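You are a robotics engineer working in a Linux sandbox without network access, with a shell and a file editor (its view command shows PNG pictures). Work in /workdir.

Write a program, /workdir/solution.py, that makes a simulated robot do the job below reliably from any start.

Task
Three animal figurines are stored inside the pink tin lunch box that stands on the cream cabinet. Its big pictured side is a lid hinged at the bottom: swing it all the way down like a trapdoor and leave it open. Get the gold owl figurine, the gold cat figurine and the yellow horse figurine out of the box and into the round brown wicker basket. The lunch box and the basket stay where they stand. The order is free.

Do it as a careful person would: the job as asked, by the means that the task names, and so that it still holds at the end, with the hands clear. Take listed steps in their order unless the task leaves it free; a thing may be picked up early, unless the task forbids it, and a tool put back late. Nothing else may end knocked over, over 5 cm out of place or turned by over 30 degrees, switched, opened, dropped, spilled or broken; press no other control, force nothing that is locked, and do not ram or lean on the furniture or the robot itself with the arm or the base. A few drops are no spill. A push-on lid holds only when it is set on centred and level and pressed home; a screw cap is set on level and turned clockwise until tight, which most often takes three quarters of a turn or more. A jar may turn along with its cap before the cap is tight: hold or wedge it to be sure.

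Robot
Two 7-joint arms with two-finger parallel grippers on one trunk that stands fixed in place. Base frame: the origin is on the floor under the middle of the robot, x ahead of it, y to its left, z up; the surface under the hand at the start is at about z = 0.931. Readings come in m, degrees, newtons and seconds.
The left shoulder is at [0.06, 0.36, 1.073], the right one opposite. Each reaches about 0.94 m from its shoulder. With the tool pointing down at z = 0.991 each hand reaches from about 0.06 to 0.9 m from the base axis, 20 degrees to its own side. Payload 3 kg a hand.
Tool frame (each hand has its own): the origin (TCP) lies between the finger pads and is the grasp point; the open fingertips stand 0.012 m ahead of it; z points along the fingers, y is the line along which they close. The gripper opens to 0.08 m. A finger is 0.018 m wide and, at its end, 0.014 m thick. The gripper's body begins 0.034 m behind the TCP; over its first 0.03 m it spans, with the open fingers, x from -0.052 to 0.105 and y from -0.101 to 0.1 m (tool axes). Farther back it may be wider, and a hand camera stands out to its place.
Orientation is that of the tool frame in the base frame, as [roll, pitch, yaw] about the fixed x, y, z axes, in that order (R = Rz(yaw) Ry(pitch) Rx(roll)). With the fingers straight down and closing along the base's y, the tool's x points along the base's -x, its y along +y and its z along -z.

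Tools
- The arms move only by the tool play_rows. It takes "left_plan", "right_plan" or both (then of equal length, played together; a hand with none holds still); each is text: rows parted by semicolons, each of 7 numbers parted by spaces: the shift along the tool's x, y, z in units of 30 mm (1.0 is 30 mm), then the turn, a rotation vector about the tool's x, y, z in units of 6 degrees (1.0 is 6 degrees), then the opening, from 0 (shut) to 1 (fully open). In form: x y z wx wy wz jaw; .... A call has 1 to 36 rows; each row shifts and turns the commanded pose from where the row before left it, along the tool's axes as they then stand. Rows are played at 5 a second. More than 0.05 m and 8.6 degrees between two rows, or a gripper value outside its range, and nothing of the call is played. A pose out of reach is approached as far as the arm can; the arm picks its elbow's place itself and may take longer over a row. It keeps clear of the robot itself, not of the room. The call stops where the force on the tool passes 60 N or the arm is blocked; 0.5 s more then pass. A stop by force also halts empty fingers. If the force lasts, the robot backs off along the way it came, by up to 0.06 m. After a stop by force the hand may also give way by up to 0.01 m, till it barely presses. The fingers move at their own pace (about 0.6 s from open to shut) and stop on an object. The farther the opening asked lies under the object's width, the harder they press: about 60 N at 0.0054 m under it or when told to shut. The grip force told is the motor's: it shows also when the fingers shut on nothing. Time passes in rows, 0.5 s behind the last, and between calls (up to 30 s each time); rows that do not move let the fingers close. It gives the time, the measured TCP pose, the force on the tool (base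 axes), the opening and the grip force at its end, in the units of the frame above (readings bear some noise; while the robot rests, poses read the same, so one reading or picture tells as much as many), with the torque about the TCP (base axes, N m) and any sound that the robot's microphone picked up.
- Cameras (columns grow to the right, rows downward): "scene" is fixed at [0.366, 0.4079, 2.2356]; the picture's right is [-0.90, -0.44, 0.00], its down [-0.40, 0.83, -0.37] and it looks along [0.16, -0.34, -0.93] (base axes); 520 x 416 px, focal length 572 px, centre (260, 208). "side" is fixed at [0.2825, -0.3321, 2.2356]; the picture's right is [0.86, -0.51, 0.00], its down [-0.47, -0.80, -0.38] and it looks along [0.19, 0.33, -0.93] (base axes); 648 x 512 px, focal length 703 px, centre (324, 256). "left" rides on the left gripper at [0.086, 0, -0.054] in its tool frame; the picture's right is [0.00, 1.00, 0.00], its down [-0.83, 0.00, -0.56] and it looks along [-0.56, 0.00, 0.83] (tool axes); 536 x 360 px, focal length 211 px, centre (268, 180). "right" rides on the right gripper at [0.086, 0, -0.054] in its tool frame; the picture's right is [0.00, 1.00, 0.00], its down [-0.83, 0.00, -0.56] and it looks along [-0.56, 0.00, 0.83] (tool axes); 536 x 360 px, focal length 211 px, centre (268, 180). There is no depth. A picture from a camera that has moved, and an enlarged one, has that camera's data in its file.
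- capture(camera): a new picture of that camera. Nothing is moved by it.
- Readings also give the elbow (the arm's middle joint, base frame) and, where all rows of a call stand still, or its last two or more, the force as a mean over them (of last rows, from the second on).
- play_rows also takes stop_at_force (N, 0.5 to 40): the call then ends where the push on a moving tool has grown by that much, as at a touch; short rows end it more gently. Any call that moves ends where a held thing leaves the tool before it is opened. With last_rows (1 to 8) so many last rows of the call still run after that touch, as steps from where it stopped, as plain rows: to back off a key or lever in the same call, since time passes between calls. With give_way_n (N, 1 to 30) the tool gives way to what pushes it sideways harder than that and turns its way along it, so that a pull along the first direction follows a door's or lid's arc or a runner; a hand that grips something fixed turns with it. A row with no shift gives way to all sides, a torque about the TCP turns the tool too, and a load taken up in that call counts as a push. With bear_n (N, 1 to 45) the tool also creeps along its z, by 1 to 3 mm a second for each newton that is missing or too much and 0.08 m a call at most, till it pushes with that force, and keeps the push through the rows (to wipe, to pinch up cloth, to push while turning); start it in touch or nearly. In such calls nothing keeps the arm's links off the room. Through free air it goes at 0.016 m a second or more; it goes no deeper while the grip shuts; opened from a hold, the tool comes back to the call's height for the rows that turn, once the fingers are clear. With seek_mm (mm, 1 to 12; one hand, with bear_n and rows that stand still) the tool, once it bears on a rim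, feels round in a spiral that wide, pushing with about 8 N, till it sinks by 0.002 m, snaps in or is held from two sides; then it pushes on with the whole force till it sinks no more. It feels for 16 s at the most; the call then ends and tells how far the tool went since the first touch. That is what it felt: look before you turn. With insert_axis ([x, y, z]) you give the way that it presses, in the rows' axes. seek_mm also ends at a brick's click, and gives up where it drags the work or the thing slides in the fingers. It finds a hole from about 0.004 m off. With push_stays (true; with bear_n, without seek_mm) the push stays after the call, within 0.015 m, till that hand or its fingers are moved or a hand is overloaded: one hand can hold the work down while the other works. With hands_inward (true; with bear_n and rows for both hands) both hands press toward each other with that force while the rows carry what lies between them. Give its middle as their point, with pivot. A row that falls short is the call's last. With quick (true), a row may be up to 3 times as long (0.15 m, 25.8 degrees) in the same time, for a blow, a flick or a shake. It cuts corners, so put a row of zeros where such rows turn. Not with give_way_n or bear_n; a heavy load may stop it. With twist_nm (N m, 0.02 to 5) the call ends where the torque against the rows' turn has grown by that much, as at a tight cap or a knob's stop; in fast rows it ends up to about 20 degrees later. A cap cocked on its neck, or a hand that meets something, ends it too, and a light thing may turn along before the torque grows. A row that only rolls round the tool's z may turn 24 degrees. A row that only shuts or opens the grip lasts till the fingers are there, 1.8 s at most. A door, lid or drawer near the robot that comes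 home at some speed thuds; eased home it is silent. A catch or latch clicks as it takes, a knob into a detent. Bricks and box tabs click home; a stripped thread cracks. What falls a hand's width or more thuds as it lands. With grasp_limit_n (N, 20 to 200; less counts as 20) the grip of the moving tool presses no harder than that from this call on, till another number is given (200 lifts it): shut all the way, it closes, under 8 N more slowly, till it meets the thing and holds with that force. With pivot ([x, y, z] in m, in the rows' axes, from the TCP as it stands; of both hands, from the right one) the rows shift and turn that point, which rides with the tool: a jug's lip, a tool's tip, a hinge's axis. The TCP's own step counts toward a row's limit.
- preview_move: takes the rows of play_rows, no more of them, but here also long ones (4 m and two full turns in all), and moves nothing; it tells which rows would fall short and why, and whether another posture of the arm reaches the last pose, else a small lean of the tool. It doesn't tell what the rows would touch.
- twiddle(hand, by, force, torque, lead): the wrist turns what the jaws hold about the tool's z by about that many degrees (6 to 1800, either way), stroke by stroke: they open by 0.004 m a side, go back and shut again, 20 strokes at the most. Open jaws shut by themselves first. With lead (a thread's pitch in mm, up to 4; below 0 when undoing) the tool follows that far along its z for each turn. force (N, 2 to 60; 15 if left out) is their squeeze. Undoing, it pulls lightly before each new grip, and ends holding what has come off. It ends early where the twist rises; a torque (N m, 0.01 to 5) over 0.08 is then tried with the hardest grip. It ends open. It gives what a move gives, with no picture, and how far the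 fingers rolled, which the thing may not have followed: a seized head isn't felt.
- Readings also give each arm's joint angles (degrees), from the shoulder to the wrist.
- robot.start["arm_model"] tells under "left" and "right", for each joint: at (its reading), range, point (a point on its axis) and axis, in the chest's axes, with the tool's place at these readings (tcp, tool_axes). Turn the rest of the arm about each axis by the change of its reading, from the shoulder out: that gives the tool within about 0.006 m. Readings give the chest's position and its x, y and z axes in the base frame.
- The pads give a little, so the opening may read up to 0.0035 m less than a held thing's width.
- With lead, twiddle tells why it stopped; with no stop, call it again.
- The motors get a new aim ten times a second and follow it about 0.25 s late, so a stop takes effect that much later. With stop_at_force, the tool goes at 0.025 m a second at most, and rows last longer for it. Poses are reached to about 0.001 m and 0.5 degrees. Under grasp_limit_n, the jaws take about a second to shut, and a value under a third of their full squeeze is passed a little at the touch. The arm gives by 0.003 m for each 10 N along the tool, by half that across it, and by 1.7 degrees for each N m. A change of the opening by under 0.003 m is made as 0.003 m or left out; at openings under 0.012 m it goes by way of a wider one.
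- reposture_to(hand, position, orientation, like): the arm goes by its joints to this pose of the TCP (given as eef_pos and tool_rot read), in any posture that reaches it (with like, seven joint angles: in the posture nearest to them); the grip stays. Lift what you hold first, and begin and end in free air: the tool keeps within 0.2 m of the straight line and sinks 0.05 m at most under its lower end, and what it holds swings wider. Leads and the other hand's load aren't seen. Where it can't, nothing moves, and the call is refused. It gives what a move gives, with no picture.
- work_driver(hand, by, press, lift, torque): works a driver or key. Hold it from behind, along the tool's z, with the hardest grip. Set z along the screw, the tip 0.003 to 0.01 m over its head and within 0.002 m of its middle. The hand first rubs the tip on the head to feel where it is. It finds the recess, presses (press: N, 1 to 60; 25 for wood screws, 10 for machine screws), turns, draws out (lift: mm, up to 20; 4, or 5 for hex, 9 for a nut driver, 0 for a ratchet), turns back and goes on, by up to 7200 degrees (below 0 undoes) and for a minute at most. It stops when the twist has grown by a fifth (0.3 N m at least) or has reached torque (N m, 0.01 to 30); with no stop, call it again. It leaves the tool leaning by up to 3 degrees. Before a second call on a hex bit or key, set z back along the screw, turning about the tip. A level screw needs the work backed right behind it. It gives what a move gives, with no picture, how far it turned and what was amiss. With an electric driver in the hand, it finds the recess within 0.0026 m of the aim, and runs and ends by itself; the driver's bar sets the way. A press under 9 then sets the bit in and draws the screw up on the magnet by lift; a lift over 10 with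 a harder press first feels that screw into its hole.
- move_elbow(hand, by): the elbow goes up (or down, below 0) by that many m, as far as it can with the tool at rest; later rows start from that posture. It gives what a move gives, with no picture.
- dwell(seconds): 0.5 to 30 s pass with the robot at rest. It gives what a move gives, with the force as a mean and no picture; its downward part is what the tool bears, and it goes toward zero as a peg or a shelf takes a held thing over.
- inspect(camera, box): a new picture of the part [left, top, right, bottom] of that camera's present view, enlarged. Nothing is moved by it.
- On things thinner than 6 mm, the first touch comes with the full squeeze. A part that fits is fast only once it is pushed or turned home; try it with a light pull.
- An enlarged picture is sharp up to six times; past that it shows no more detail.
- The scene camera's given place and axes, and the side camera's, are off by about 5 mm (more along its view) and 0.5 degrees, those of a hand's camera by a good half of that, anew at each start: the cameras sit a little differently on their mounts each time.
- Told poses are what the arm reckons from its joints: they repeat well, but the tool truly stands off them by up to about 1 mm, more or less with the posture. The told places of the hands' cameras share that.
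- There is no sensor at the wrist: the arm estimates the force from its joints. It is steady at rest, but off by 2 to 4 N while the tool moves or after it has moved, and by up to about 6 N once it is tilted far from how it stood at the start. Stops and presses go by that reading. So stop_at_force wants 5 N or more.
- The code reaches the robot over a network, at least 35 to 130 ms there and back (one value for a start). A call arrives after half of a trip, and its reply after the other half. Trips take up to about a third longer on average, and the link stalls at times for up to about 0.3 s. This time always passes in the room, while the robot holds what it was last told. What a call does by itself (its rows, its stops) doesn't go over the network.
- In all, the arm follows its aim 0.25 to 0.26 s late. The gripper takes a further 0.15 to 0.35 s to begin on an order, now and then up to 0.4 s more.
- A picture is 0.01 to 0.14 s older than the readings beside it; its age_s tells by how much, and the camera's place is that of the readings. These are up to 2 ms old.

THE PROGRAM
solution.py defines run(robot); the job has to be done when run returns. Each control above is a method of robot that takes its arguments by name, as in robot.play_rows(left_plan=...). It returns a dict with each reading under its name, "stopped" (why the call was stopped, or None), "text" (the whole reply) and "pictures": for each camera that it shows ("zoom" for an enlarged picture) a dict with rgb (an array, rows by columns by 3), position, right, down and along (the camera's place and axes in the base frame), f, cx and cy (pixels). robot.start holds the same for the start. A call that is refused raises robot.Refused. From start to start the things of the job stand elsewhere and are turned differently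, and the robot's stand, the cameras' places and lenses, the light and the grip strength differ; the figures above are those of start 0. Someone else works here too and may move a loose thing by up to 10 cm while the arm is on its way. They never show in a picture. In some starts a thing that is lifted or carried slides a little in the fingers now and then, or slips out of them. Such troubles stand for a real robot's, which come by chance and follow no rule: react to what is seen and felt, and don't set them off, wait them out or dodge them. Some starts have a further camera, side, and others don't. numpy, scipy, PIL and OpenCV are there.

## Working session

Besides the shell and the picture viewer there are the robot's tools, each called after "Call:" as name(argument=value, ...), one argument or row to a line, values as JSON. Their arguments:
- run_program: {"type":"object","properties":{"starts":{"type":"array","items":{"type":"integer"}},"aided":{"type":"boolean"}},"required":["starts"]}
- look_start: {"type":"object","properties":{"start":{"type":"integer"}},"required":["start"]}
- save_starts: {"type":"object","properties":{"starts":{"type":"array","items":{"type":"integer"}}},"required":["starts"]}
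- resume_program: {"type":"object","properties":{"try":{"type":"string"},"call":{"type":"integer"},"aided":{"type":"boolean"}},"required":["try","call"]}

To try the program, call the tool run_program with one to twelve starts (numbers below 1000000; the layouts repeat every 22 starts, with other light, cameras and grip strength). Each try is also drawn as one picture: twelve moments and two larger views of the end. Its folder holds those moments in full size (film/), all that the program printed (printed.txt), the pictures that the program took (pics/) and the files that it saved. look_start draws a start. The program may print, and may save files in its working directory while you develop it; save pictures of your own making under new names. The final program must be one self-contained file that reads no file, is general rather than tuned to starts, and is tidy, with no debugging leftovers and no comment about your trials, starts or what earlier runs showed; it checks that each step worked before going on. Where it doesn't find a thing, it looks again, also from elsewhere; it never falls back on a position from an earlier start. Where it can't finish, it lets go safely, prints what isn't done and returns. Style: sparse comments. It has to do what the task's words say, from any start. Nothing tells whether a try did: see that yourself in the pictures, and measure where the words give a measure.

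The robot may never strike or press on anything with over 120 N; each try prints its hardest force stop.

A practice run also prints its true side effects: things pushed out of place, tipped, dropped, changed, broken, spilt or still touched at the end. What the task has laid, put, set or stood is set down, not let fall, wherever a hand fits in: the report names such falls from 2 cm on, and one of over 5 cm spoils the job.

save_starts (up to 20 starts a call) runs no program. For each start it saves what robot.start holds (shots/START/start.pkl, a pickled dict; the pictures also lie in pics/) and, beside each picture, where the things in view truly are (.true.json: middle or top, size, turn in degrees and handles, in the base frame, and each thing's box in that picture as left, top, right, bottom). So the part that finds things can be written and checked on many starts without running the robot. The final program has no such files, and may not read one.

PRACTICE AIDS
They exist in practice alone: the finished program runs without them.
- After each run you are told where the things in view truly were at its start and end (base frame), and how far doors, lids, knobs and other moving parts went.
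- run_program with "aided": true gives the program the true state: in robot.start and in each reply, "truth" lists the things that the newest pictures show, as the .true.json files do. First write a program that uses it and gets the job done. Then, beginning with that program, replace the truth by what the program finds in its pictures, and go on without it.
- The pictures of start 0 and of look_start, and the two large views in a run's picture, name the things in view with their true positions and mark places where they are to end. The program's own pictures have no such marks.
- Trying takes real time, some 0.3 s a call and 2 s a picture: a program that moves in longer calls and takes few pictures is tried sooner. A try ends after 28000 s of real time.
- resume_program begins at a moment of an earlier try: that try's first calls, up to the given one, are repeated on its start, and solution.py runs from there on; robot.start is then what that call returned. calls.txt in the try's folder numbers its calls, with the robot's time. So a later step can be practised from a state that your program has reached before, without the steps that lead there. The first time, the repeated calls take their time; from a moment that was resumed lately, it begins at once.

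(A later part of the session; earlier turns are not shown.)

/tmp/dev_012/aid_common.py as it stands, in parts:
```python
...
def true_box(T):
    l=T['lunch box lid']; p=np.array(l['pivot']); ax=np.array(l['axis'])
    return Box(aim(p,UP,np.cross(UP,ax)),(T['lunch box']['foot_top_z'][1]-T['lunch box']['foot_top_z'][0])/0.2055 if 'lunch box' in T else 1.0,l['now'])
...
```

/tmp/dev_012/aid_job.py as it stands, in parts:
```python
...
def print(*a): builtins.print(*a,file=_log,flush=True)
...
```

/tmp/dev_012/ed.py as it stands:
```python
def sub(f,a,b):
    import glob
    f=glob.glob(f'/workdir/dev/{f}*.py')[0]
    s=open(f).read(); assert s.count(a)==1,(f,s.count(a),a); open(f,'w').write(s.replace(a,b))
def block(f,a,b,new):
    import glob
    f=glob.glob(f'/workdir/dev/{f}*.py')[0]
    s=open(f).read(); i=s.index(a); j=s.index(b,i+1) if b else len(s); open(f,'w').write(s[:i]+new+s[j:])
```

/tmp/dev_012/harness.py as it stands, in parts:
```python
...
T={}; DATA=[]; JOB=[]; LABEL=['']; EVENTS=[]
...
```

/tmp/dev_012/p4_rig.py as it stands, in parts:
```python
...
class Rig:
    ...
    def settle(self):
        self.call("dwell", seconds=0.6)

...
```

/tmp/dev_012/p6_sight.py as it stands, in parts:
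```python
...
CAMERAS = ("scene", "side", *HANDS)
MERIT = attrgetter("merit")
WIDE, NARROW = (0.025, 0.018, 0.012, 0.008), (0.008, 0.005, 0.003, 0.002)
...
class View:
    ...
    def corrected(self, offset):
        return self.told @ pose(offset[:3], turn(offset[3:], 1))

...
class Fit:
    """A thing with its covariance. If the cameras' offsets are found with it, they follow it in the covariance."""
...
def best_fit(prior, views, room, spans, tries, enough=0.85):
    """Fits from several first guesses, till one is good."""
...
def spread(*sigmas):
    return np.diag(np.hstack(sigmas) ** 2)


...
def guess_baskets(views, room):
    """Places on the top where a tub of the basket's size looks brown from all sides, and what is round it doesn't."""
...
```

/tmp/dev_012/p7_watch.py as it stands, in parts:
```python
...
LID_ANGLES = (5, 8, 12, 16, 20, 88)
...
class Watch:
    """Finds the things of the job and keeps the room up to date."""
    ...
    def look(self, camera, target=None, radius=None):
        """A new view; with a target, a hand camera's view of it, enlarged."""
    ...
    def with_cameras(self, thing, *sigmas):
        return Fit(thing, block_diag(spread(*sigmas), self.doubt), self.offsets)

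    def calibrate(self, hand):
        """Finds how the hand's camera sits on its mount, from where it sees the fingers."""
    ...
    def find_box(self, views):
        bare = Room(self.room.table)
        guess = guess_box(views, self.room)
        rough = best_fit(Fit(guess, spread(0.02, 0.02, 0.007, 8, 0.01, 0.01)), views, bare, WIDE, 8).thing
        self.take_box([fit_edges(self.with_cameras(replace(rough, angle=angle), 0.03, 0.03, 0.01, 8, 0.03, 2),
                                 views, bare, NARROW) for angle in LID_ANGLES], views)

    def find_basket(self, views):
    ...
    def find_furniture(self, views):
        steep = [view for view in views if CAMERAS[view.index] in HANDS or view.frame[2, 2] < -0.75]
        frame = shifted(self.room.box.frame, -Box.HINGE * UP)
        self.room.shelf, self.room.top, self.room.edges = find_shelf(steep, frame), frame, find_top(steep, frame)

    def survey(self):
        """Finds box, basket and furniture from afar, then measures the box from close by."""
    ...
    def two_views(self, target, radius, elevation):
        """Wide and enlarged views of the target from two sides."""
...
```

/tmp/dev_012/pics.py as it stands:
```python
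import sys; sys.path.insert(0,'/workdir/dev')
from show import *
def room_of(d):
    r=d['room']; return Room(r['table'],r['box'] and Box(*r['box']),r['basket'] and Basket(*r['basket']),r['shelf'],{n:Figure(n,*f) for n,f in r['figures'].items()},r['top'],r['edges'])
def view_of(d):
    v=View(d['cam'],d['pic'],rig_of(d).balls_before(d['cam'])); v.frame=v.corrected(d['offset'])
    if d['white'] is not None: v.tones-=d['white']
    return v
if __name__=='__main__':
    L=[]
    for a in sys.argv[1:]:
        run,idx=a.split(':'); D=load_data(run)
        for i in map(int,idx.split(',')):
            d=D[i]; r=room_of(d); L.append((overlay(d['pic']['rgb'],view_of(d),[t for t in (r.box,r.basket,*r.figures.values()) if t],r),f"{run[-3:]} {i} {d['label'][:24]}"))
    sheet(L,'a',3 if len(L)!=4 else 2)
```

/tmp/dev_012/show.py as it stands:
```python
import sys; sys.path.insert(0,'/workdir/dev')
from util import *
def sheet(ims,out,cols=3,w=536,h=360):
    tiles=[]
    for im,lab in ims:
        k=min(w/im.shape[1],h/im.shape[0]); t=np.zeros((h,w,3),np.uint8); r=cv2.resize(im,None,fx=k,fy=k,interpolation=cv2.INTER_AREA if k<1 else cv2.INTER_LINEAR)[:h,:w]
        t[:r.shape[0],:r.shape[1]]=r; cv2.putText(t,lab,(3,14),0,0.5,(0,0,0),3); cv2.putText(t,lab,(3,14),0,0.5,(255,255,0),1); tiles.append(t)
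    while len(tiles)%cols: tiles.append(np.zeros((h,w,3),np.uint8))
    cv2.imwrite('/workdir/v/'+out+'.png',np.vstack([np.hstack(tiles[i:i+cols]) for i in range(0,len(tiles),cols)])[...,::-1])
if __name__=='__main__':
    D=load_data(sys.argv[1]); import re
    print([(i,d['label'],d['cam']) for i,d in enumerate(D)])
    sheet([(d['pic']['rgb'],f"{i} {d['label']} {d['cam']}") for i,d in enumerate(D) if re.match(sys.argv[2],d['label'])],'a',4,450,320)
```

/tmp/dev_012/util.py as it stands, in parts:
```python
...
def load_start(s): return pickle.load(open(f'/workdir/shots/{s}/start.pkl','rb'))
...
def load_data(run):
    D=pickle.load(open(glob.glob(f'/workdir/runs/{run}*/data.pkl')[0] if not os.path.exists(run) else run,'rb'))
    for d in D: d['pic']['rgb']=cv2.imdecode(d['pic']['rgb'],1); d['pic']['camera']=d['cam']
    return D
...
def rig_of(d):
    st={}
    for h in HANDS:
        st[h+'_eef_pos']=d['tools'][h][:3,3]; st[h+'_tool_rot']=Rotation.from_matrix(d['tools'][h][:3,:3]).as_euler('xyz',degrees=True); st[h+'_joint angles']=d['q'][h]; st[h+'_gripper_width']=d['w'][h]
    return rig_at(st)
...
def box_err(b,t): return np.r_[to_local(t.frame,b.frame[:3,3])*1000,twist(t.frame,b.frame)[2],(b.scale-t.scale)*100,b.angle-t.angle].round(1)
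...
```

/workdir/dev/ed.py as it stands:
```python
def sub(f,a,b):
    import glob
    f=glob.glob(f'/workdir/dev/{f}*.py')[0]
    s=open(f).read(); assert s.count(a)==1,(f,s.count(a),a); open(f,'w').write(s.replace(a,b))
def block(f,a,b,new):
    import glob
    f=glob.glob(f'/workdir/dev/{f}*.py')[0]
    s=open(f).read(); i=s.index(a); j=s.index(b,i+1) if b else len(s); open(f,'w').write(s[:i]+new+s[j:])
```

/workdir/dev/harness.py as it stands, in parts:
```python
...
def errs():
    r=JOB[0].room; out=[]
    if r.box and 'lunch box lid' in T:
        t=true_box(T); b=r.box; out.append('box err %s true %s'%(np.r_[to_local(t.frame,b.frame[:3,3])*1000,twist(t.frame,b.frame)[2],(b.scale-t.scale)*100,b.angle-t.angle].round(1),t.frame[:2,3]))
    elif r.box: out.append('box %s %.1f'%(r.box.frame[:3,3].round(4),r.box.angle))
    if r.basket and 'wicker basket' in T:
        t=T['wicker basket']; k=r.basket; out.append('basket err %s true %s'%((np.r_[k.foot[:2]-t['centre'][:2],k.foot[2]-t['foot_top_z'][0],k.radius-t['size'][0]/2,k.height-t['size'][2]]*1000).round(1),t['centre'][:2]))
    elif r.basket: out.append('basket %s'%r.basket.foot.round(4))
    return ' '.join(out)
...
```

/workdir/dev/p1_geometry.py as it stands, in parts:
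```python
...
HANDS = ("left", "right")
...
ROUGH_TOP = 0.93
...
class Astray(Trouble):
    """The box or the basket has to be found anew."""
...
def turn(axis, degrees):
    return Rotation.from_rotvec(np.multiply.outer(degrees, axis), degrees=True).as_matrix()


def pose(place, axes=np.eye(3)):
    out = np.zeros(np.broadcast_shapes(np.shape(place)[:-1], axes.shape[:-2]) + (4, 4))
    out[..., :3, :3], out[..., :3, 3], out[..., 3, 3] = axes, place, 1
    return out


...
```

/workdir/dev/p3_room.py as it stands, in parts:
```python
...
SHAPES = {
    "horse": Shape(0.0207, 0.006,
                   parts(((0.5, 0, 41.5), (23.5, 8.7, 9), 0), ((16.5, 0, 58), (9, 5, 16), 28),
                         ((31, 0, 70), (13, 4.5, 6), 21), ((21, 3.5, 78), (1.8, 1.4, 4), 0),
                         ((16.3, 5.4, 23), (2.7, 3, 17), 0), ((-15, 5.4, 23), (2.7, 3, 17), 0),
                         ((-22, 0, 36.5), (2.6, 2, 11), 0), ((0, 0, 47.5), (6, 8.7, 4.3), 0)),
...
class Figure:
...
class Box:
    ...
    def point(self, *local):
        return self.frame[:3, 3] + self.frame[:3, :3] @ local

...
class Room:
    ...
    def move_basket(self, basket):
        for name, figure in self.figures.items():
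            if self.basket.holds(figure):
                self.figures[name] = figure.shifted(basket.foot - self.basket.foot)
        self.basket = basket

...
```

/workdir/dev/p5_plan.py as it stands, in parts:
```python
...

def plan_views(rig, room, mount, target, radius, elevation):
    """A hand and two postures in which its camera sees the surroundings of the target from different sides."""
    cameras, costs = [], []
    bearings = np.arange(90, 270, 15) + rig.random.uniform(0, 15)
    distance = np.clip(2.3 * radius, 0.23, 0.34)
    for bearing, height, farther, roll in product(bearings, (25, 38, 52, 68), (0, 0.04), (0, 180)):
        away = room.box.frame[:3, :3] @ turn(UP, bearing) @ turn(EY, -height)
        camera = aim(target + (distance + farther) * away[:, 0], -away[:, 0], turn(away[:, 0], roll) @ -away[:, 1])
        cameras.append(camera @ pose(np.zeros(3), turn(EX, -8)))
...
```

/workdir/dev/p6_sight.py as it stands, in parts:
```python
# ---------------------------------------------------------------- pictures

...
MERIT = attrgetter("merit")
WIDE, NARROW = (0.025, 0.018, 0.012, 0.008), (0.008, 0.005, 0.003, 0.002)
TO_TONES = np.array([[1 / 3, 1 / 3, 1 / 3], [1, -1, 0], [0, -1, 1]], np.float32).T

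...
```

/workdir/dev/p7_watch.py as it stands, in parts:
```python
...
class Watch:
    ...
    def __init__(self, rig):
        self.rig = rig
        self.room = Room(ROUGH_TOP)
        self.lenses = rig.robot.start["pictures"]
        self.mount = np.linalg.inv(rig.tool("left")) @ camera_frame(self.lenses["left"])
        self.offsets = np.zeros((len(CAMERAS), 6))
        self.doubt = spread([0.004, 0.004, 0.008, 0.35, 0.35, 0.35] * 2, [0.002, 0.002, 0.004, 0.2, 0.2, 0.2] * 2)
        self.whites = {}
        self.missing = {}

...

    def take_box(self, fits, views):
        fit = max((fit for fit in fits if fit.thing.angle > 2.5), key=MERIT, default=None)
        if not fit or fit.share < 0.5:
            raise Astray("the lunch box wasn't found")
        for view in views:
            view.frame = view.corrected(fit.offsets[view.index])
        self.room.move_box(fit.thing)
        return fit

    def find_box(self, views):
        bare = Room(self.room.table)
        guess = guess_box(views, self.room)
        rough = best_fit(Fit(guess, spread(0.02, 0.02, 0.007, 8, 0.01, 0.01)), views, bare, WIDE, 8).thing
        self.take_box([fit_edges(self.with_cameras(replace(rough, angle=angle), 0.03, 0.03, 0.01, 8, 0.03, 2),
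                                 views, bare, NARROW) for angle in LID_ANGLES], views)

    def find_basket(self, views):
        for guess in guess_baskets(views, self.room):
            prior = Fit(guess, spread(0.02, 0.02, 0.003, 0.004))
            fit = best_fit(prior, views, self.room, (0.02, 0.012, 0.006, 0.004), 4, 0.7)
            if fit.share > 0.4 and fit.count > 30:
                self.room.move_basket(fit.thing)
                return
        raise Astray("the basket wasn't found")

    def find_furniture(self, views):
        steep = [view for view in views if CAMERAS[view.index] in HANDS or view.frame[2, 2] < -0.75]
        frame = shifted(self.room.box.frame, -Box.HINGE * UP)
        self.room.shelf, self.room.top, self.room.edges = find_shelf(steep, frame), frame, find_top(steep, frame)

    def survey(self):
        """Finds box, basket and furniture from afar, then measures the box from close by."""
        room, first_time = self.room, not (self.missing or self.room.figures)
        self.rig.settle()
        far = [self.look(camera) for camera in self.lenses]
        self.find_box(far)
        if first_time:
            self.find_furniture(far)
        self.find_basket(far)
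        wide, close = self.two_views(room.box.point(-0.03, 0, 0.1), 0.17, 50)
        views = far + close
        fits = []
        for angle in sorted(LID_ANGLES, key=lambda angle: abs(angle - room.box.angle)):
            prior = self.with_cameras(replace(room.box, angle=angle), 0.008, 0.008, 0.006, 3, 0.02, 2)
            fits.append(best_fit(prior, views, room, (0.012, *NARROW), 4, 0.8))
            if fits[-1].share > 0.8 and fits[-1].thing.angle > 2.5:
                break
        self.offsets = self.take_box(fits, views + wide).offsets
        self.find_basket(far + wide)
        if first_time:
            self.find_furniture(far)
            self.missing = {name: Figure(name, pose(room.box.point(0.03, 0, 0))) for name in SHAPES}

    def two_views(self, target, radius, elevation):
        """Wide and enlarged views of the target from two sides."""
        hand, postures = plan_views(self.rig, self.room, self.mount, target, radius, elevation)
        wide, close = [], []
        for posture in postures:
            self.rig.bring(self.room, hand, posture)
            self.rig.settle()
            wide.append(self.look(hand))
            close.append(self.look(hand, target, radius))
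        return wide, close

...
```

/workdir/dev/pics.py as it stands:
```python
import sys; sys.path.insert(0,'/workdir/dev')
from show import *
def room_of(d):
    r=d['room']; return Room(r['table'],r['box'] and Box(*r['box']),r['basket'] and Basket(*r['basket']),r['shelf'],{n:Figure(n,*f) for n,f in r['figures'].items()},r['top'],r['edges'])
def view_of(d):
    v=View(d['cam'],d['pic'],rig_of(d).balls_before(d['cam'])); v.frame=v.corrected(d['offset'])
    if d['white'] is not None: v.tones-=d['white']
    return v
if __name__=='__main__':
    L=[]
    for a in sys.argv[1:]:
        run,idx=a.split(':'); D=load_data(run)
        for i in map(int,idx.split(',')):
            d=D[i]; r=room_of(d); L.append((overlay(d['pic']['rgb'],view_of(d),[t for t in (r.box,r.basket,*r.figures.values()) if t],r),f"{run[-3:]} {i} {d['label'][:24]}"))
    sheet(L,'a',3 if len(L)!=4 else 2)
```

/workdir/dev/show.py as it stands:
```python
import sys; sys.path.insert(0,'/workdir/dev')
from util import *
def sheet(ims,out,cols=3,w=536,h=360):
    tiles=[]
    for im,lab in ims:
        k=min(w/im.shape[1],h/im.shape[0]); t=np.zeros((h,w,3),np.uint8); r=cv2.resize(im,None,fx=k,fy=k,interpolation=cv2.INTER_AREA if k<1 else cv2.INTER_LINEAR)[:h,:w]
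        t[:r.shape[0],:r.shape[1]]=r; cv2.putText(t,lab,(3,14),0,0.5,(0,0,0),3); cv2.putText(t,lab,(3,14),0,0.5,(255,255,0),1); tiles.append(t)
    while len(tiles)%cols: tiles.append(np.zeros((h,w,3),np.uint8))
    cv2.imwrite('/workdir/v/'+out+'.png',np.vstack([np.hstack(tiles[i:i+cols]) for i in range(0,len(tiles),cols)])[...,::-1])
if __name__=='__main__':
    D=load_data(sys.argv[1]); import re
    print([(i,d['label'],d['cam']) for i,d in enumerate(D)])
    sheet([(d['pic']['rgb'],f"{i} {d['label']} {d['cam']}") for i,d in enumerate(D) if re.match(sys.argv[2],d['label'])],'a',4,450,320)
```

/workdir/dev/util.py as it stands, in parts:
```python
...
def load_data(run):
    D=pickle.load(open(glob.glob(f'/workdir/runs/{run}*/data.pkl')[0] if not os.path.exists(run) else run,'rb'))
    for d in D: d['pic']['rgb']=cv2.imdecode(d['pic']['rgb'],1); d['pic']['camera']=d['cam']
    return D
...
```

```bash
cd /workdir && export OMP_NUM_THREADS=1 && python - <<'E'
import sys; sys.path.insert(0,'dev')
from ed import *
sub('p7',"spread([0.004, 0.004, 0.008, 0.35, 0.35, 0.35] * 2,","spread([0.004, 0.004, 0.008, 0.6, 0.6, 0.4] * 2,")
sub('p7','''    def take_box(self, fits, views):
        fit = max((fit for fit in fits if fit.thing.angle > 2.5), key=MERIT, default=None)
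        if not fit or fit.share < 0.5:
''','''    def align(self, view):
        """Finds how a fixed camera sits on its mount, from where it sees the box."""
        prior = self.with_cameras(self.room.box, 0.001, 0.001, 0.001, 0.2, 0.003, 0.5)
        fit = best_fit(prior, [view], self.room, MEDIUM, 40, 0.9)
        if fit.share > 0.6 and fit.count > 25:
            self.offsets = fit.offsets
        view.frame = view.corrected(self.offsets[view.index])

    def take_box(self, fits, views, least):
        fit = max((fit for fit in fits if fit.thing.angle > 2.5), key=MERIT, default=None)
        if not fit or fit.share < least:
''')
sub('p7',"views, bare, NARROW) for angle in LID_ANGLES], views)","views, bare, NARROW) for angle in LID_ANGLES], views, 0.42)")
block('p7',"        views = far + close\n","        self.find_basket(far + wide)","""        fits = []
        for angle in sorted(LID_ANGLES, key=lambda angle: abs(angle - room.box.angle)):
            prior = self.with_cameras(replace(room.box, angle=angle), 0.015, 0.015, 0.007, 3, 0.02, 2)
            fits.append(best_fit(prior, close, room, MEDIUM, 12, 0.82))
            if fits[-1].share > 0.82 and fits[-1].thing.angle > 2.5:
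                break
        self.offsets = self.take_box(fits, far + wide, 0.6).offsets
        for view in far:
            if CAMERAS[view.index] not in HANDS:
                self.align(view)
""")
sub('p6',"WIDE, NARROW = (0.025, 0.018, 0.012, 0.008), (0.008, 0.005, 0.003, 0.002)","WIDE, NARROW = (0.025, 0.018, 0.012, 0.008), (0.008, 0.005, 0.003, 0.002)\nMEDIUM = (0.012, *NARROW)")
E
cat > dev/t9.py <<'E'
from pics import *
import time
def replay(D,noise,rng):
    rig=rig_of(D[0]); rig.settle=lambda:None; rig.bring=lambda *a:None
    w=Watch(rig); w.lenses={d['cam']:load_start(0)['pictures'][d['cam']] for d in D[2:6] if d['label'].startswith('survey')}
    q=list(D); J={c:turn(rng.normal(0,noise,3),1) for c in('scene','side')}
    def call(control,camera,box):
        d=q.pop(0); assert d['cam']==camera,(d['cam'],camera); rig_of(d); p=dict(d['pic'])
        if camera in J:
            for k in('right','down','along'): p[k]=J[camera]@p[k]
        return {'pictures':{'zoom':p}}
    rig.call=call
    globals()['plan_views']=lambda *a:(q[0]['cam'],[0,0])
    import util; util.plan_views=globals()['plan_views']
    return w
if __name__=='__main__':
  for run in sorted(glob.glob('/workdir/runs/'+sys.argv[1])):
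    D=load_data(run+'/data.pkl')[:11]; T={}
    for d in D[:10]: T.update(d['truth'])
    t=true_box(T); k=T['wicker basket']; s=run[-7:]
    for noise in (0,0.5):
        w=replay(D,noise,np.random.default_rng(int(run[-2:]))); t0=time.time(); L=[]
        import util
        old=util.best_fit
        def bf(*a): r=old(*a); L.append('%.2f'%r.share); return r
        util.best_fit=bf
        try:
            for h in HANDS: w.calibrate(h)
            w.survey(); b=w.room.basket
            print(s,box_err(w.room.box,t),(np.r_[b.foot[:2]-k['centre'][:2],b.radius-k['size'][0]/2,b.height-k['size'][2]]*1000).round(1),' '.join(L[2:]),'%.0fs'%(time.time()-t0))
        except Trouble as e: print(s,'FAIL',e,L)
        util.best_fit=old
E
cd dev; (timeout 500 python t9.py '012*' > /tmp/a.txt 2>&1) & cd /workdir/dev; timeout 500 python t9.py '01[01]*' > /tmp/b.txt 2>&1; wait; cat /tmp/a.txt /tmp/b.txt
```

```text
start48 [-1.4 -0.1 -1.3  0.3 -1.9 -0.1] [-1.1  3.4 -1.4 -3.6] 0.59 0.74 0.97 1.00 0.95 0.60 3s
start48 [-1.4 -0.   0.7  0.3 -2.3 -0. ] [-1.1  4.5 -1.3 -3.7] 0.55 0.55 0.90 0.86 0.95 1.00 0.91 0.55 4s
start49 [ 0.5  0.4 -3.1 -0.2  0.4  0. ] [ 1.7 -0.3 -1.1  1.9] 0.66 0.85 0.89 1.00 0.90 0.88 5s
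start49 [ 0.6  0.4 -3.2 -0.2  0.4  0. ] [ 2.  -0.4 -1.   1.8] 0.54 0.82 0.89 1.00 0.85 0.88 5s
start50 [-0.3  0.1 -1.9 -0.1  0.5 -0. ] [ 0.4 -0.9 -0.9  2.8] 0.50 0.48 0.91 0.91 0.93 0.89 3s
start50 [-0.2  0.1 -2.  -0.1  0.6 -0. ] [-0.2 -1.4 -0.7  2.2] 0.48 0.53 0.92 0.95 0.86 0.83 5s
start51 [ 0.5  0.5 -2.1 -0.1  0.5 -0.1] [ 0.1 -0.8 -1.   3.5] 0.59 0.86 0.94 0.90 0.92 0.82 5s
start51 [ 0.2  0.5 -1.5 -0.1  0.3 -0.1] [-0.8 -0.5 -1.1  3.5] 0.61 0.58 0.86 0.86 0.93 0.91 0.93 0.82 4s
start52 [ 0.2 -0.3 -0.2 -0.3 -0.1  0. ] [ 1.1 -0.9  0.1 -0.4] 0.59 0.80 0.87 0.92 0.91 0.81 3s
start52 [ 0.2 -0.3 -0.2 -0.3 -0.1  0. ] [ 1.2 -1.   0.1 -0.4] 0.58 0.82 0.87 0.92 0.91 0.81 3s
start53 [-1.9 -0.9  0.6 -0.1 -0.5 -0.1] [-1.7 -0.8 -0.8  1.5] 0.57 0.71 0.93 0.91 0.90 0.83 6s
start53 [-2.  -1.   0.7 -0.1 -0.5 -0.1] [-1.5 -0.4 -1.   2.3] 0.57 0.86 0.94 0.89 0.91 0.83 5s
start55 [-1.9  1.   0.2  0.4  0.1 -0.2] [-1.7 -1.5 -0.9  3. ] 0.60 0.64 0.90 0.94 0.91 0.71 3s
start55 FAIL the lunch box wasn't found ['0.98', '0.98', '0.49', '0.52', '0.49', '0.49', '0.44', '0.46', '0.48', '0.33']
start56 [ 0.   0.2 -1.5 -0.1  0.3 -0. ] [ 0.  -0.  -0.5  1.7] 0.47 0.72 0.92 0.95 0.76 0.87 7s
start56 [ 0.   0.2 -1.5 -0.   0.3 -0. ] [ 1.5 -0.3  0.   0.5] 0.56 0.70 0.92 0.95 0.76 0.88 5s
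start57 [-1.9 -0.   0.3 -0.3  0.2 -0.1] [-1.7 -1.2 -0.6  1.6] 0.45 0.90 0.92 0.93 0.88 0.78 5s
start57 [-1.9 -0.   0.2 -0.2  0.2 -0.1] [-1.5 -1.5 -0.6  1.4] 0.49 0.85 0.93 0.93 0.87 0.78 5s
start58 [-2.2  0.2  0.7  0.  -0.  -0.1] [-1.3 -0.7 -0.3  1.3] 0.58 0.52 0.93 0.95 0.86 0.77 5s
start58 [-1.2  0.3 -0.5  0.   0.3 -0.1] [-1.  -0.8 -0.2  1.3] 0.50 0.80 0.93 0.95 0.85 0.74 5s
start59 [-0.3 -0.2 -1.9  0.3  0.5 -0.2] [ 0.2 -2.3 -0.3  1.1] 0.73 0.91 0.89 1.00 0.90 0.84 4s
start59 [-0.3 -0.3 -1.9  0.3  0.5 -0.2] [ 0.3 -2.6 -0.5  1.5] 0.44 0.77 0.88 1.00 0.90 0.76 5s
start60 [-1.6  0.  -0.7  0.1  0.1 -0.2] [-1.6 -0.  -1.2  1.4] 0.45 0.92 0.91 0.96 0.81 0.90 5s
start60 [-1.6  0.  -0.7  0.1  0.1 -0.2] [-1.7  0.3 -1.5  2.1] 0.57 0.81 0.90 0.96 0.76 0.80 5s
Traceback (most recent call last):
  File "/workdir/dev/t9.py", line 29, in <module>
    w.survey(); b=w.room.basket
    ~~~~~~~~^^
  File "/workdir/dev/p7_watch.py", line 100, in survey
    wide, close = self.two_views(room.box.point(-0.03, 0, 0.1), 0.17, 50)
                  ~~~~~~~~~~~~~~^^^^^^^^^^^^^^^^^^^^^^^^^^^^^^^^^^^^^^^^^
  File "/workdir/dev/p7_watch.py", line 123, in two_views
    wide.append(self.look(hand))
                ~~~~~~~~~^^^^^^
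  File "/workdir/dev/p7_watch.py", line 29, in look
    picture = self.rig.call("inspect", camera=camera, box=[int(side) for side in (*low, *high)])["pictures"]["zoom"]
              ~~~~~~~~~~~~~^^^^^^^^^^^^^^^^^^^^^^^^^^^^^^^^^^^^^^^^^^^^^^^^^^^^^^^^^^^^^^^^^^^^^
  File "/workdir/dev/t9.py", line 8, in call
    d=q.pop(0); assert d['cam']==camera,(d['cam'],camera); rig_of(d); p=dict(d['pic'])
                       ^^^^^^^^^^^^^^^^
AssertionError: ('scene', 'left')
```

```bash
cd /workdir && export OMP_NUM_THREADS=1 && python - <<'E'
import sys; sys.path.insert(0,'dev')
from ed import *
block('p7',"    def survey(self):","    def two_views",'''    def survey(self):
        """Finds box, basket and furniture from afar, then measures the box from close by."""
        room, first_time = self.room, not (self.missing or self.room.figures)
        self.rig.settle()
        far = [self.look(camera) for camera in self.lenses]
        if first_time:
            room.box, room.table = None, ROUGH_TOP
        self.find_box(far)
        if first_time:
            self.find_furniture(far)
        self.find_basket(far, 0.25)
        wide, close = self.two_views(room.box.point(-0.03, 0, 0.1), 0.17, 50)
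        try:
            self.measure_box(close, far + wide, 0.78)
        except Astray:
            self.find_box(wide)
            self.measure_box(close, far + wide, 0.65)
        for view in far:
            if CAMERAS[view.index] not in HANDS:
                self.align(view)
        self.find_basket(far + wide)
        if first_time:
            self.find_furniture(far)
            self.missing = {name: Figure(name, pose(room.box.point(0.03, 0, 0))) for name in SHAPES}

''')
sub('p7','''views, bare, NARROW) for angle in LID_ANGLES], views, 0.42)
''','''views, bare, NARROW) for angle in LID_ANGLES], views, 0.4)

    def measure_box(self, close, views, least):
        box, fits = self.room.box, []
        for angle in sorted(LID_ANGLES, key=lambda angle: abs(angle - box.angle)):
            prior = self.with_cameras(replace(box, angle=angle), 0.015, 0.015, 0.007, 3, 0.02, 2)
            fits.append(best_fit(prior, close, self.room, MEDIUM, 10, 0.82))
            if fits[-1].share > 0.82 and fits[-1].thing.angle > 2.5:
                break
        self.offsets = self.take_box(fits, views, least).offsets
''')
block('p7',"    def find_basket","    def find_furniture",'''    def find_basket(self, views, least=0.45):
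        fits = []
        for guess in guess_baskets(views, self.room):
            prior = Fit(guess, spread(0.02, 0.02, 0.003, 0.004))
            fits.append(best_fit(prior, views, self.room, (0.02, 0.012, 0.006, 0.004), 8, 0.75))
            if fits[-1].merit > 0.6:
                break
        fit = max(fits, key=MERIT)
        if fit.merit < least:
            raise Astray("the basket wasn't found")
        self.room.move_basket(fit.thing)

''')
s=open('dev/t9.py').read()
s=s.replace("for d in D[2:6] if d['label'].startswith('survey')}","for d in D[2:2+3+any(d['cam']=='side' for d in D[2:6])]}").replace("for noise in (0,0.5)","for noise in (0.5,0.8)").replace("        except Trouble as e","        except (Trouble,AssertionError) as e")
open('dev/t9.py','w').write(s)
E
cd dev; (timeout 550 python t9.py '012*' > /tmp/a.txt 2>&1) & cd /workdir/dev; timeout 550 python t9.py '01[01]*' > /tmp/b.txt 2>&1; wait; cat /tmp/a.txt /tmp/b.txt
```

```text
start48 [-1.4 -0.   0.7  0.3 -2.3 -0. ] [-1.1  4.6 -1.3 -3.8] 0.55 0.63 0.20 0.33 0.90 0.86 0.95 1.00 0.91 0.57 0.27 0.21 7s
start48 [-1.4 -0.1  2.3  0.3 -2.8  0. ] [-1.7  3.4 -2.  -4.7] 0.51 0.59 0.19 0.34 0.61 0.73 0.54 0.89 1.00 0.93 0.56 0.25 0.17 11s
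start49 [ 0.6  0.4 -3.2 -0.2  0.4  0. ] [ 2.  -0.4 -1.   1.8] 0.54 0.82 0.89 1.00 0.85 0.88 5s
start49 [ 0.6  0.4 -3.2 -0.2  0.4  0. ] [ 1.9  0.6 -1.3  2.5] 0.56 0.62 0.29 0.32 0.89 1.00 0.89 0.83 6s
start50 [-0.2  0.1 -2.  -0.1  0.6 -0. ] [-0.2 -1.4 -0.7  2.2] 0.48 0.60 0.27 0.22 0.92 0.95 0.86 0.83 6s
start50 [-0.2  0.1 -2.  -0.1  0.5 -0. ] [-0.5 -1.5 -0.7  2. ] 0.44 0.59 0.29 0.28 0.92 0.95 0.81 0.81 6s
start51 [ 0.2  0.5 -1.5 -0.1  0.3 -0.1] [-0.8 -0.5 -1.1  3.5] 0.61 0.59 0.35 0.42 0.86 0.86 0.93 0.91 0.93 0.82 5s
start51 [ 0.1  0.5 -1.6 -0.1  0.3 -0.1] [-0.7 -0.4 -1.2  3.5] 0.48 0.65 0.94 0.94 0.95 0.83 4s
start52 [ 0.2 -0.3 -0.2 -0.3 -0.1  0. ] [ 1.2 -1.   0.1 -0.4] 0.58 0.82 0.87 0.92 0.91 0.81 3s
start52 [ 0.2 -0.3 -0.4 -0.3 -0.1  0. ] [ 1.3 -1.1  0.1 -0.2] 0.49 0.72 0.87 0.93 0.91 0.82 3s
start53 [-2.  -1.   0.7 -0.1 -0.5 -0.1] [-1.5 -0.4 -1.   2.3] 0.57 0.86 0.94 0.89 0.91 0.83 5s
start53 [-2.  -1.   0.7 -0.1 -0.5 -0.1] [-1.3 -0.3 -1.1  2.6] 0.60 0.76 0.93 0.91 0.91 0.82 4s
start55 [-2.2  1.   0.5  0.4  0.  -0.3] [-1.5 -1.4 -0.9  2.6] 0.49 0.52 0.31 0.28 0.49 0.49 0.42 0.46 0.48 0.33 0.81 0.91 0.91 0.90 0.75 16s
start55 [-2.2  1.   0.6  0.4 -0.1 -0.2] [-1.2 -1.5 -1.   2.6] 0.36 0.49 0.27 0.26 0.92 0.51 0.85 0.72 9s
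start56 [ 0.   0.2 -1.5 -0.   0.3 -0. ] [ 1.5 -0.3  0.   0.5] 0.56 0.72 0.92 0.95 0.76 0.88 6s
start56 [ 0.   0.2 -1.5 -0.   0.3 -0. ] [ 2.2 -0.4  0.3 -0.2] 0.40 0.67 0.91 0.95 0.76 0.86 6s
start57 [-1.9 -0.   0.2 -0.2  0.2 -0.1] [-1.5 -1.5 -0.6  1.4] 0.49 0.85 0.93 0.93 0.87 0.78 5s
start57 [-1.9 -0.   0.2 -0.3  0.2 -0.1] [-1.3 -1.7 -0.6  1.4] 0.53 0.78 0.92 0.90 0.85 0.75 5s
start58 [-1.2  0.3 -0.5  0.   0.3 -0.1] [-0.9 -0.9 -0.2  1.3] 0.50 0.80 0.93 0.95 0.85 0.74 6s
start58 [-0.7  0.4 -1.1 -0.   0.5 -0.1] [-0.6 -0.7 -0.5  2. ] 0.40 0.51 0.32 0.37 0.93 0.95 0.83 0.75 7s
start59 [-0.3 -0.3 -1.9  0.3  0.5 -0.2] [ 0.3 -2.6 -0.5  1.5] 0.44 0.77 0.88 1.00 0.90 0.76 5s
start59 [-0.1 -0.2 -2.2  0.2  0.6 -0.2] [ 0.3 -2.7 -0.6  1.7] 0.40 0.55 0.28 0.31 0.88 0.95 0.88 0.76 7s
start60 [-1.6  0.  -0.7  0.1  0.1 -0.2] [-1.7  0.3 -1.5  2.1] 0.57 0.81 0.90 0.96 0.76 0.80 5s
start60 [-1.6  0.  -0.7  0.1  0.1 -0.2] [-2.3  0.8 -1.7  2.6] 0.52 0.68 0.90 0.96 0.72 0.73 6s
start45 FAIL ('scene', 'left') ['0.97', '0.98', '0.44', '0.83']
start45 FAIL ('scene', 'left') ['0.97', '0.98', '0.35', '0.80']
start46 [-0.6 -1.5  0.2 -0.3  0.3 -0.1] [-2.4  0.7 -1.6  0.9] 0.59 0.78 0.94 0.92 0.78 0.77 5s
start46 [-0.6 -1.5  0.2 -0.3  0.3 -0.1] [-2.3  0.6 -1.6  0.9] 0.49 0.73 0.93 0.92 0.79 0.73 7s
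start51 [-0.1  0.5 -1.2 -0.   0.2 -0.1] [-1.  -0.3 -1.2  3.3] 0.62 0.59 0.34 0.44 0.86 0.87 0.94 0.88 0.93 0.83 7s
start51 [-0.2  0.5 -1.2 -0.1  0.2 -0.1] [-0.9 -0.2 -1.3  3.3] 0.49 0.63 0.36 0.41 0.94 0.93 0.95 0.83 5s
start54 [ 0.1 -0.4 -0.7  0.3  0.6 -0.3] [ 3.9 -0.5 -0.5  1.3] 0.54 0.62 0.28 0.24 0.92 0.81 0.90 0.77 7s
start54 [ 0.1 -0.4 -0.7  0.3  0.6 -0.2] [ 4.1 -0.2 -0.5  1.5] 0.44 0.66 0.91 0.79 0.90 0.78 7s
start62 [-0.4  0.6 -1.4  0.3  0.5 -0.2] [ 1.6 -0.9 -1.5  2.3] 0.64 0.79 0.95 0.90 0.90 0.83 5s
start62 [-0.3  0.6 -1.5  0.3  0.5 -0.2] [ 1.6 -0.9 -1.5  2.3] 0.61 0.83 0.95 0.88 0.92 0.83 5s
start63 [ 0.8  0.3 -0.7  0.2  0.6 -0.1] [ 0.1 -0.3 -1.   3.1] 0.49 0.54 0.35 0.18 0.83 0.91 0.88 0.74 7s
start63 [ 0.1  0.9  0.9  0.1  0.1 -0.1] [ 0.6 -0.1 -1.1  1.8] 0.45 0.62 0.27 0.45 0.94 0.48 0.87 0.71 9s
start45 [ 0.1 -0.5  0.   0.1 -0.  -0. ] [ 0.8 -1.2 -0.9  1.5] 0.44 0.85 0.94 0.97 0.90 0.89 3s
start45 [ 0.1 -0.5  0.   0.1 -0.  -0. ] [ 0.8 -1.2 -0.9  1.4] 0.37 0.79 0.93 0.98 0.91 0.89 3s
start47 [-0.7 -0.6 -0.1 -0.1  0.2 -0.1] [-1.4 -0.1 -1.4  2. ] 0.47 0.65 0.90 0.92 0.89 0.81 5s
start47 [-0.6 -0.6 -0.4 -0.1  0.3 -0.1] [-0.8  0.2 -1.4  2.5] 0.44 0.45 0.27 0.26 0.68 0.69 0.68 0.59 0.54 0.43 0.90 0.90 0.90 0.88 0.75 13s
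start51 [ 0.   0.6 -1.4 -0.1  0.3 -0.1] [-0.8 -0.3 -1.1  3.4] 0.61 0.58 0.33 0.43 0.94 0.94 0.93 0.82 5s
start51 [ 0.1  0.6 -1.6 -0.1  0.3 -0.1] [-0.7 -0.3 -1.2  3.5] 0.48 0.65 0.94 0.94 0.94 0.82 4s
start63 [-0.   0.5  0.5  0.1  0.3 -0.1] [ 0.  -0.3 -0.9  2. ] 0.49 0.58 0.26 0.42 0.95 0.92 0.89 0.70 7s
start63 [-0.2  0.5  1.   0.1  0.2 -0.1] [ 0.5 -0.2 -1.   1.7] 0.43 0.62 0.25 0.45 0.95 0.48 0.84 0.71 9s
```

```bash
cd /workdir && ls && ls dev && wc -l dev/*.py && cat dev/p8_job.py
```

```text
__pycache__
build.sh
dev
mont.py
pics
runs
shots
solution.py
start0
summ.py
v
aid_common.py
aid_job.py
base0.py
e1.py
e2.py
ed.py
harness.py
p1_geometry.py
p2_arm.py
p3_room.py
p4_rig.py
p5_plan.py
p6_sight.py
p7_watch.py
p8_job.py
pics.py
shelf.py
show.py
summ.sh
t1.py
t2.py
t3.py
t3b.py
t4.py
t5.py
t6.py
t7.py
t8.py
t9.py
util.py
x_lid.py
    16 dev/aid_common.py
    99 dev/aid_job.py
    43 dev/base0.py
    13 dev/e1.py
    24 dev/e2.py
     8 dev/ed.py
    75 dev/harness.py
   126 dev/p1_geometry.py
   138 dev/p2_arm.py
   307 dev/p3_room.py
   198 dev/p4_rig.py
   371 dev/p5_plan.py
   364 dev/p6_sight.py
   223 dev/p7_watch.py
   202 dev/p8_job.py
    15 dev/pics.py
    11 dev/shelf.py
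    13 dev/show.py
    10 dev/t1.py
    20 dev/t2.py
    27 dev/t3.py
    26 dev/t3b.py
    38 dev/t4.py
    39 dev/t5.py
    26 dev/t6.py
    11 dev/t7.py
    32 dev/t8.py
    32 dev/t9.py
    74 dev/util.py
     9 dev/x_lid.py
  2590 total
# ---------------------------------------------------------------- the job

class Job:
    def __init__(self, robot):
        self.rig = Rig(robot)
        self.watch = Watch(self.rig)
        self.room = self.watch.room
        self.lookouts = {hand: self.rig.joints(hand) for hand in HANDS}
        self.troubles = {}

    def persist(self, step, done, tries):
        """Repeats a step till it is done. Returns the last trouble."""
        trouble = "it didn't work"
        for _ in range(tries):
            if done():
                break
            try:
                step()
            except Trouble as why:
                trouble = why
                if isinstance(why, Astray):
                    self.survey()
        return trouble

    def survey(self):
        """Looks round from where the hands are, and if that fails from other places."""
        for share in (0, 0.3, -0.2, 0.7):
            try:
                return self.watch.survey()
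            except Trouble:
                for hand, posture in self.lookouts.items():
                    self.rig.travel(self.room, hand, posture + share * (PARKED - posture))
        return self.watch.survey()

    def lid_is_open(self):
        return self.room.box is not None and self.room.box.angle > 84

    def open_lid(self):
        rig, room = self.rig, self.room
        option, hand, posture = plan_lid(rig, room)
        rig.bring(room, hand, posture)
        self.watch.check(self.watch.glance(hand))
        (above, near, inside, *arc), openings = lid_stroke(room.box, *option)
        rig.set_opening(hand, openings[0])
        for aside in (0, 0.002, -0.002, 0.004):
            shift = aside * room.box.frame[:3, 0]
            rig.move(hand, [shifted(near, shift)], speed=0.06)
            rig.follow(hand, [shifted(inside, shift)], speed=0.015, stop_at_force=6)
            if rig.short_of(hand, shifted(inside, shift)) < 0.005:
                break
        else:
            rig.move(hand, [above], openings=[FULL_OPEN])
            raise Astray("the finger didn't get behind the lid")
        rig.follow(hand, arc, speed=0.05, openings=openings[3:])
        out = shifted(rig.tool(hand), -0.02 * room.box.frame[:3, 0])
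        rig.follow(hand, [out], speed=0.012)
        rig.follow(hand, [shifted(out, 0.12 * UP)])
        room.box = replace(room.box, angle=88)
        self.watch.examine(room.box.point(0.02, 0, 0), 0.11)

    def in_basket(self, name):
        return name in self.room.figures and self.room.basket.holds(self.room.figures[name])

    def advance(self, name):
        """Takes a figurine one stage on: out onto the lid, or into the basket."""
        if name in self.watch.missing:
            self.watch.search(name)
            return
        transfer = plan_transfer(self.rig, self.room, self.room.figures[name])
        self.rig.bring(self.room, transfer.hand, transfer.posture)
        transfer = self.line_up(name, transfer)
        try:
            self.grip(name, transfer)
            self.carry(name, transfer)
        finally:
            self.let_go(name, transfer.hand)
        self.confirm(name, transfer.hand)

    def line_up(self, name, transfer):
        """Looks at the figurine once more and centres the fingers on it."""
        rig, watch, hand, planned = self.rig, self.watch, transfer.hand, self.room.figures[name]
        rig.move(hand, [transfer.ready])
        watch.check(watch.glance(hand))
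        score, seen = watch.compare(planned, [watch.look(hand, planned.middle, 0.07)], 0.003)
        grasp = seen.frame @ np.linalg.inv(planned.frame) @ transfer.grasp
        off = to_local(transfer.grasp, grasp[:3, 3])
        if score < LIKELY or abs(off[1]) > 0.004 or norm(off) > 0.008:
            watch.lose(name)
            raise Trouble(f"the {name} isn't where it was")
        shift = off[1] * transfer.grasp[:3, 1]
        self.room.figures[name] = planned.shifted(shift)
        return replace(transfer, grasp=shifted(transfer.grasp, shift),
                       way=[shifted(transfer.way[0], shift), *transfer.way[1:]])

    def grip(self, name, transfer):
        rig, hand = self.rig, transfer.hand
        rig.set_opening(hand, transfer.opening)
        rig.move(hand, [backed_off(transfer.grasp, 0.04)], speed=0.06)
        rig.follow(hand, [transfer.grasp], speed=0.025, stop_at_force=7)
        arrived = rig.short_of(hand, transfer.grasp) < 0.005
        if arrived:
            rig.set_opening(hand, 0, grasp_limit_n=40)
        if not arrived or abs(rig.width(hand) - transfer.width) > 0.006:
            self.watch.lose(name)
            raise Trouble(f"the {name} wasn't gripped")

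    def carry(self, name, transfer):
        rig, room, hand, figure = self.rig, self.room, transfer.hand, self.room.figures[name]
        hold = np.linalg.inv(rig.tool(hand)) @ figure.frame
        trail = [rig.tool(hand)]

        def go(way):
            for corner in way:
                rig.move(hand, [corner], speed=0.06 if rig.short_of(hand, corner) < 0.1 else 0.12)
                trail.append(corner)

        def held():
            return replace(figure, frame=rig.tool(hand) @ hold)

        try:
            go(transfer.way)
            if transfer.basket:
                room.figures[name] = held()
                self.watch.check_basket(self.watch.glance(hand))
                if norm(room.basket.foot - transfer.basket.foot) > 0.01:
                    transfer = plan_onward(rig, room, held(), transfer)
                    go(transfer.way)
                    room.figures[name] = held()
                    self.watch.check_basket(self.watch.glance(hand))
                shift = room.basket.foot - transfer.basket.foot
                go([shifted(transfer.way[-1], shift)])
                transfer = replace(transfer, goal=shifted(transfer.goal, shift))
            self.set_down(hand, transfer.goal, 0.001 if transfer.fall else 0.004)
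            room.figures[name] = held()
        except Trouble:
            rig.settle()
            if rig.width(hand) > 0.003:
                rig.follow(hand, trail[:0:-1], speed=0.08)
                rig.follow(hand, trail[:1], stop_at_force=8)
            room.figures[name] = held()
            self.watch.lose(name)
            raise

    def set_down(self, hand, goal, beyond):
        rig = self.rig
        for _ in range(3):
            before = rig.short_of(hand, goal)
            if before > 0.02:
                rig.follow(hand, [shifted(goal, 0.012 * UP)], speed=0.025, stop_at_force=7)
            if rig.width(hand) < 0.003:
                raise Trouble("the figurine slipped from the fingers")
            if rig.short_of(hand, goal) < 0.02:
                rig.follow(hand, [shifted(goal, -beyond * UP)], speed=0.012, stop_at_force=6)
                return
            if before - rig.short_of(hand, goal) < 0.006:
                break
        raise Trouble("something is in the way where the figurine should stand")

    def let_go(self, name, hand):
        rig = self.rig
        rig.set_opening(hand, rig.width(hand) + 0.012 if rig.opening[hand] == 0 else rig.opening[hand])
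        rig.follow(hand, plan_retreat(self.room.without(name), rig.tool(hand), rig.opening[hand]), speed=0.08)
        rig.set_opening(hand, FULL_OPEN)

    def confirm(self, name, hand):
        figure = self.room.figures[name]
        view = self.watch.look(hand, figure.middle, 0.08)
        score, _ = self.watch.compare(figure, [view], 0.003)
        if score < LIKELY:
            self.watch.lose(name)
        self.watch.check([self.watch.look(hand)])

    def work(self):
        for hand in HANDS:
            self.watch.calibrate(hand)
        self.survey()
        for name in 2 * list(SHAPES):
            self.troubles["lid"] = self.persist(self.open_lid, self.lid_is_open, 5)
            if not self.lid_is_open():
                return
            self.troubles[name] = self.persist(partial(self.advance, name), partial(self.in_basket, name), 10)

    def finish(self):
        for hand in HANDS:
            try:
                self.rig.park(self.room, hand)
            except Trouble as why:
                print(f"The {hand} arm isn't drawn back: {why}.")
        if not self.lid_is_open():
            print(f"Not done: the lid isn't open ({self.troubles.get('lid', 'not tried')}).")
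        for name in SHAPES:
            if not self.in_basket(name):
                print(f"Not done: the {name} isn't in the basket ({self.troubles.get(name, 'not finished')}).")


def run(robot):
    job = Job(robot)
    try:
        job.work()
    except Trouble as why:
        print(f"Giving up: {why}.")
    job.finish()
```

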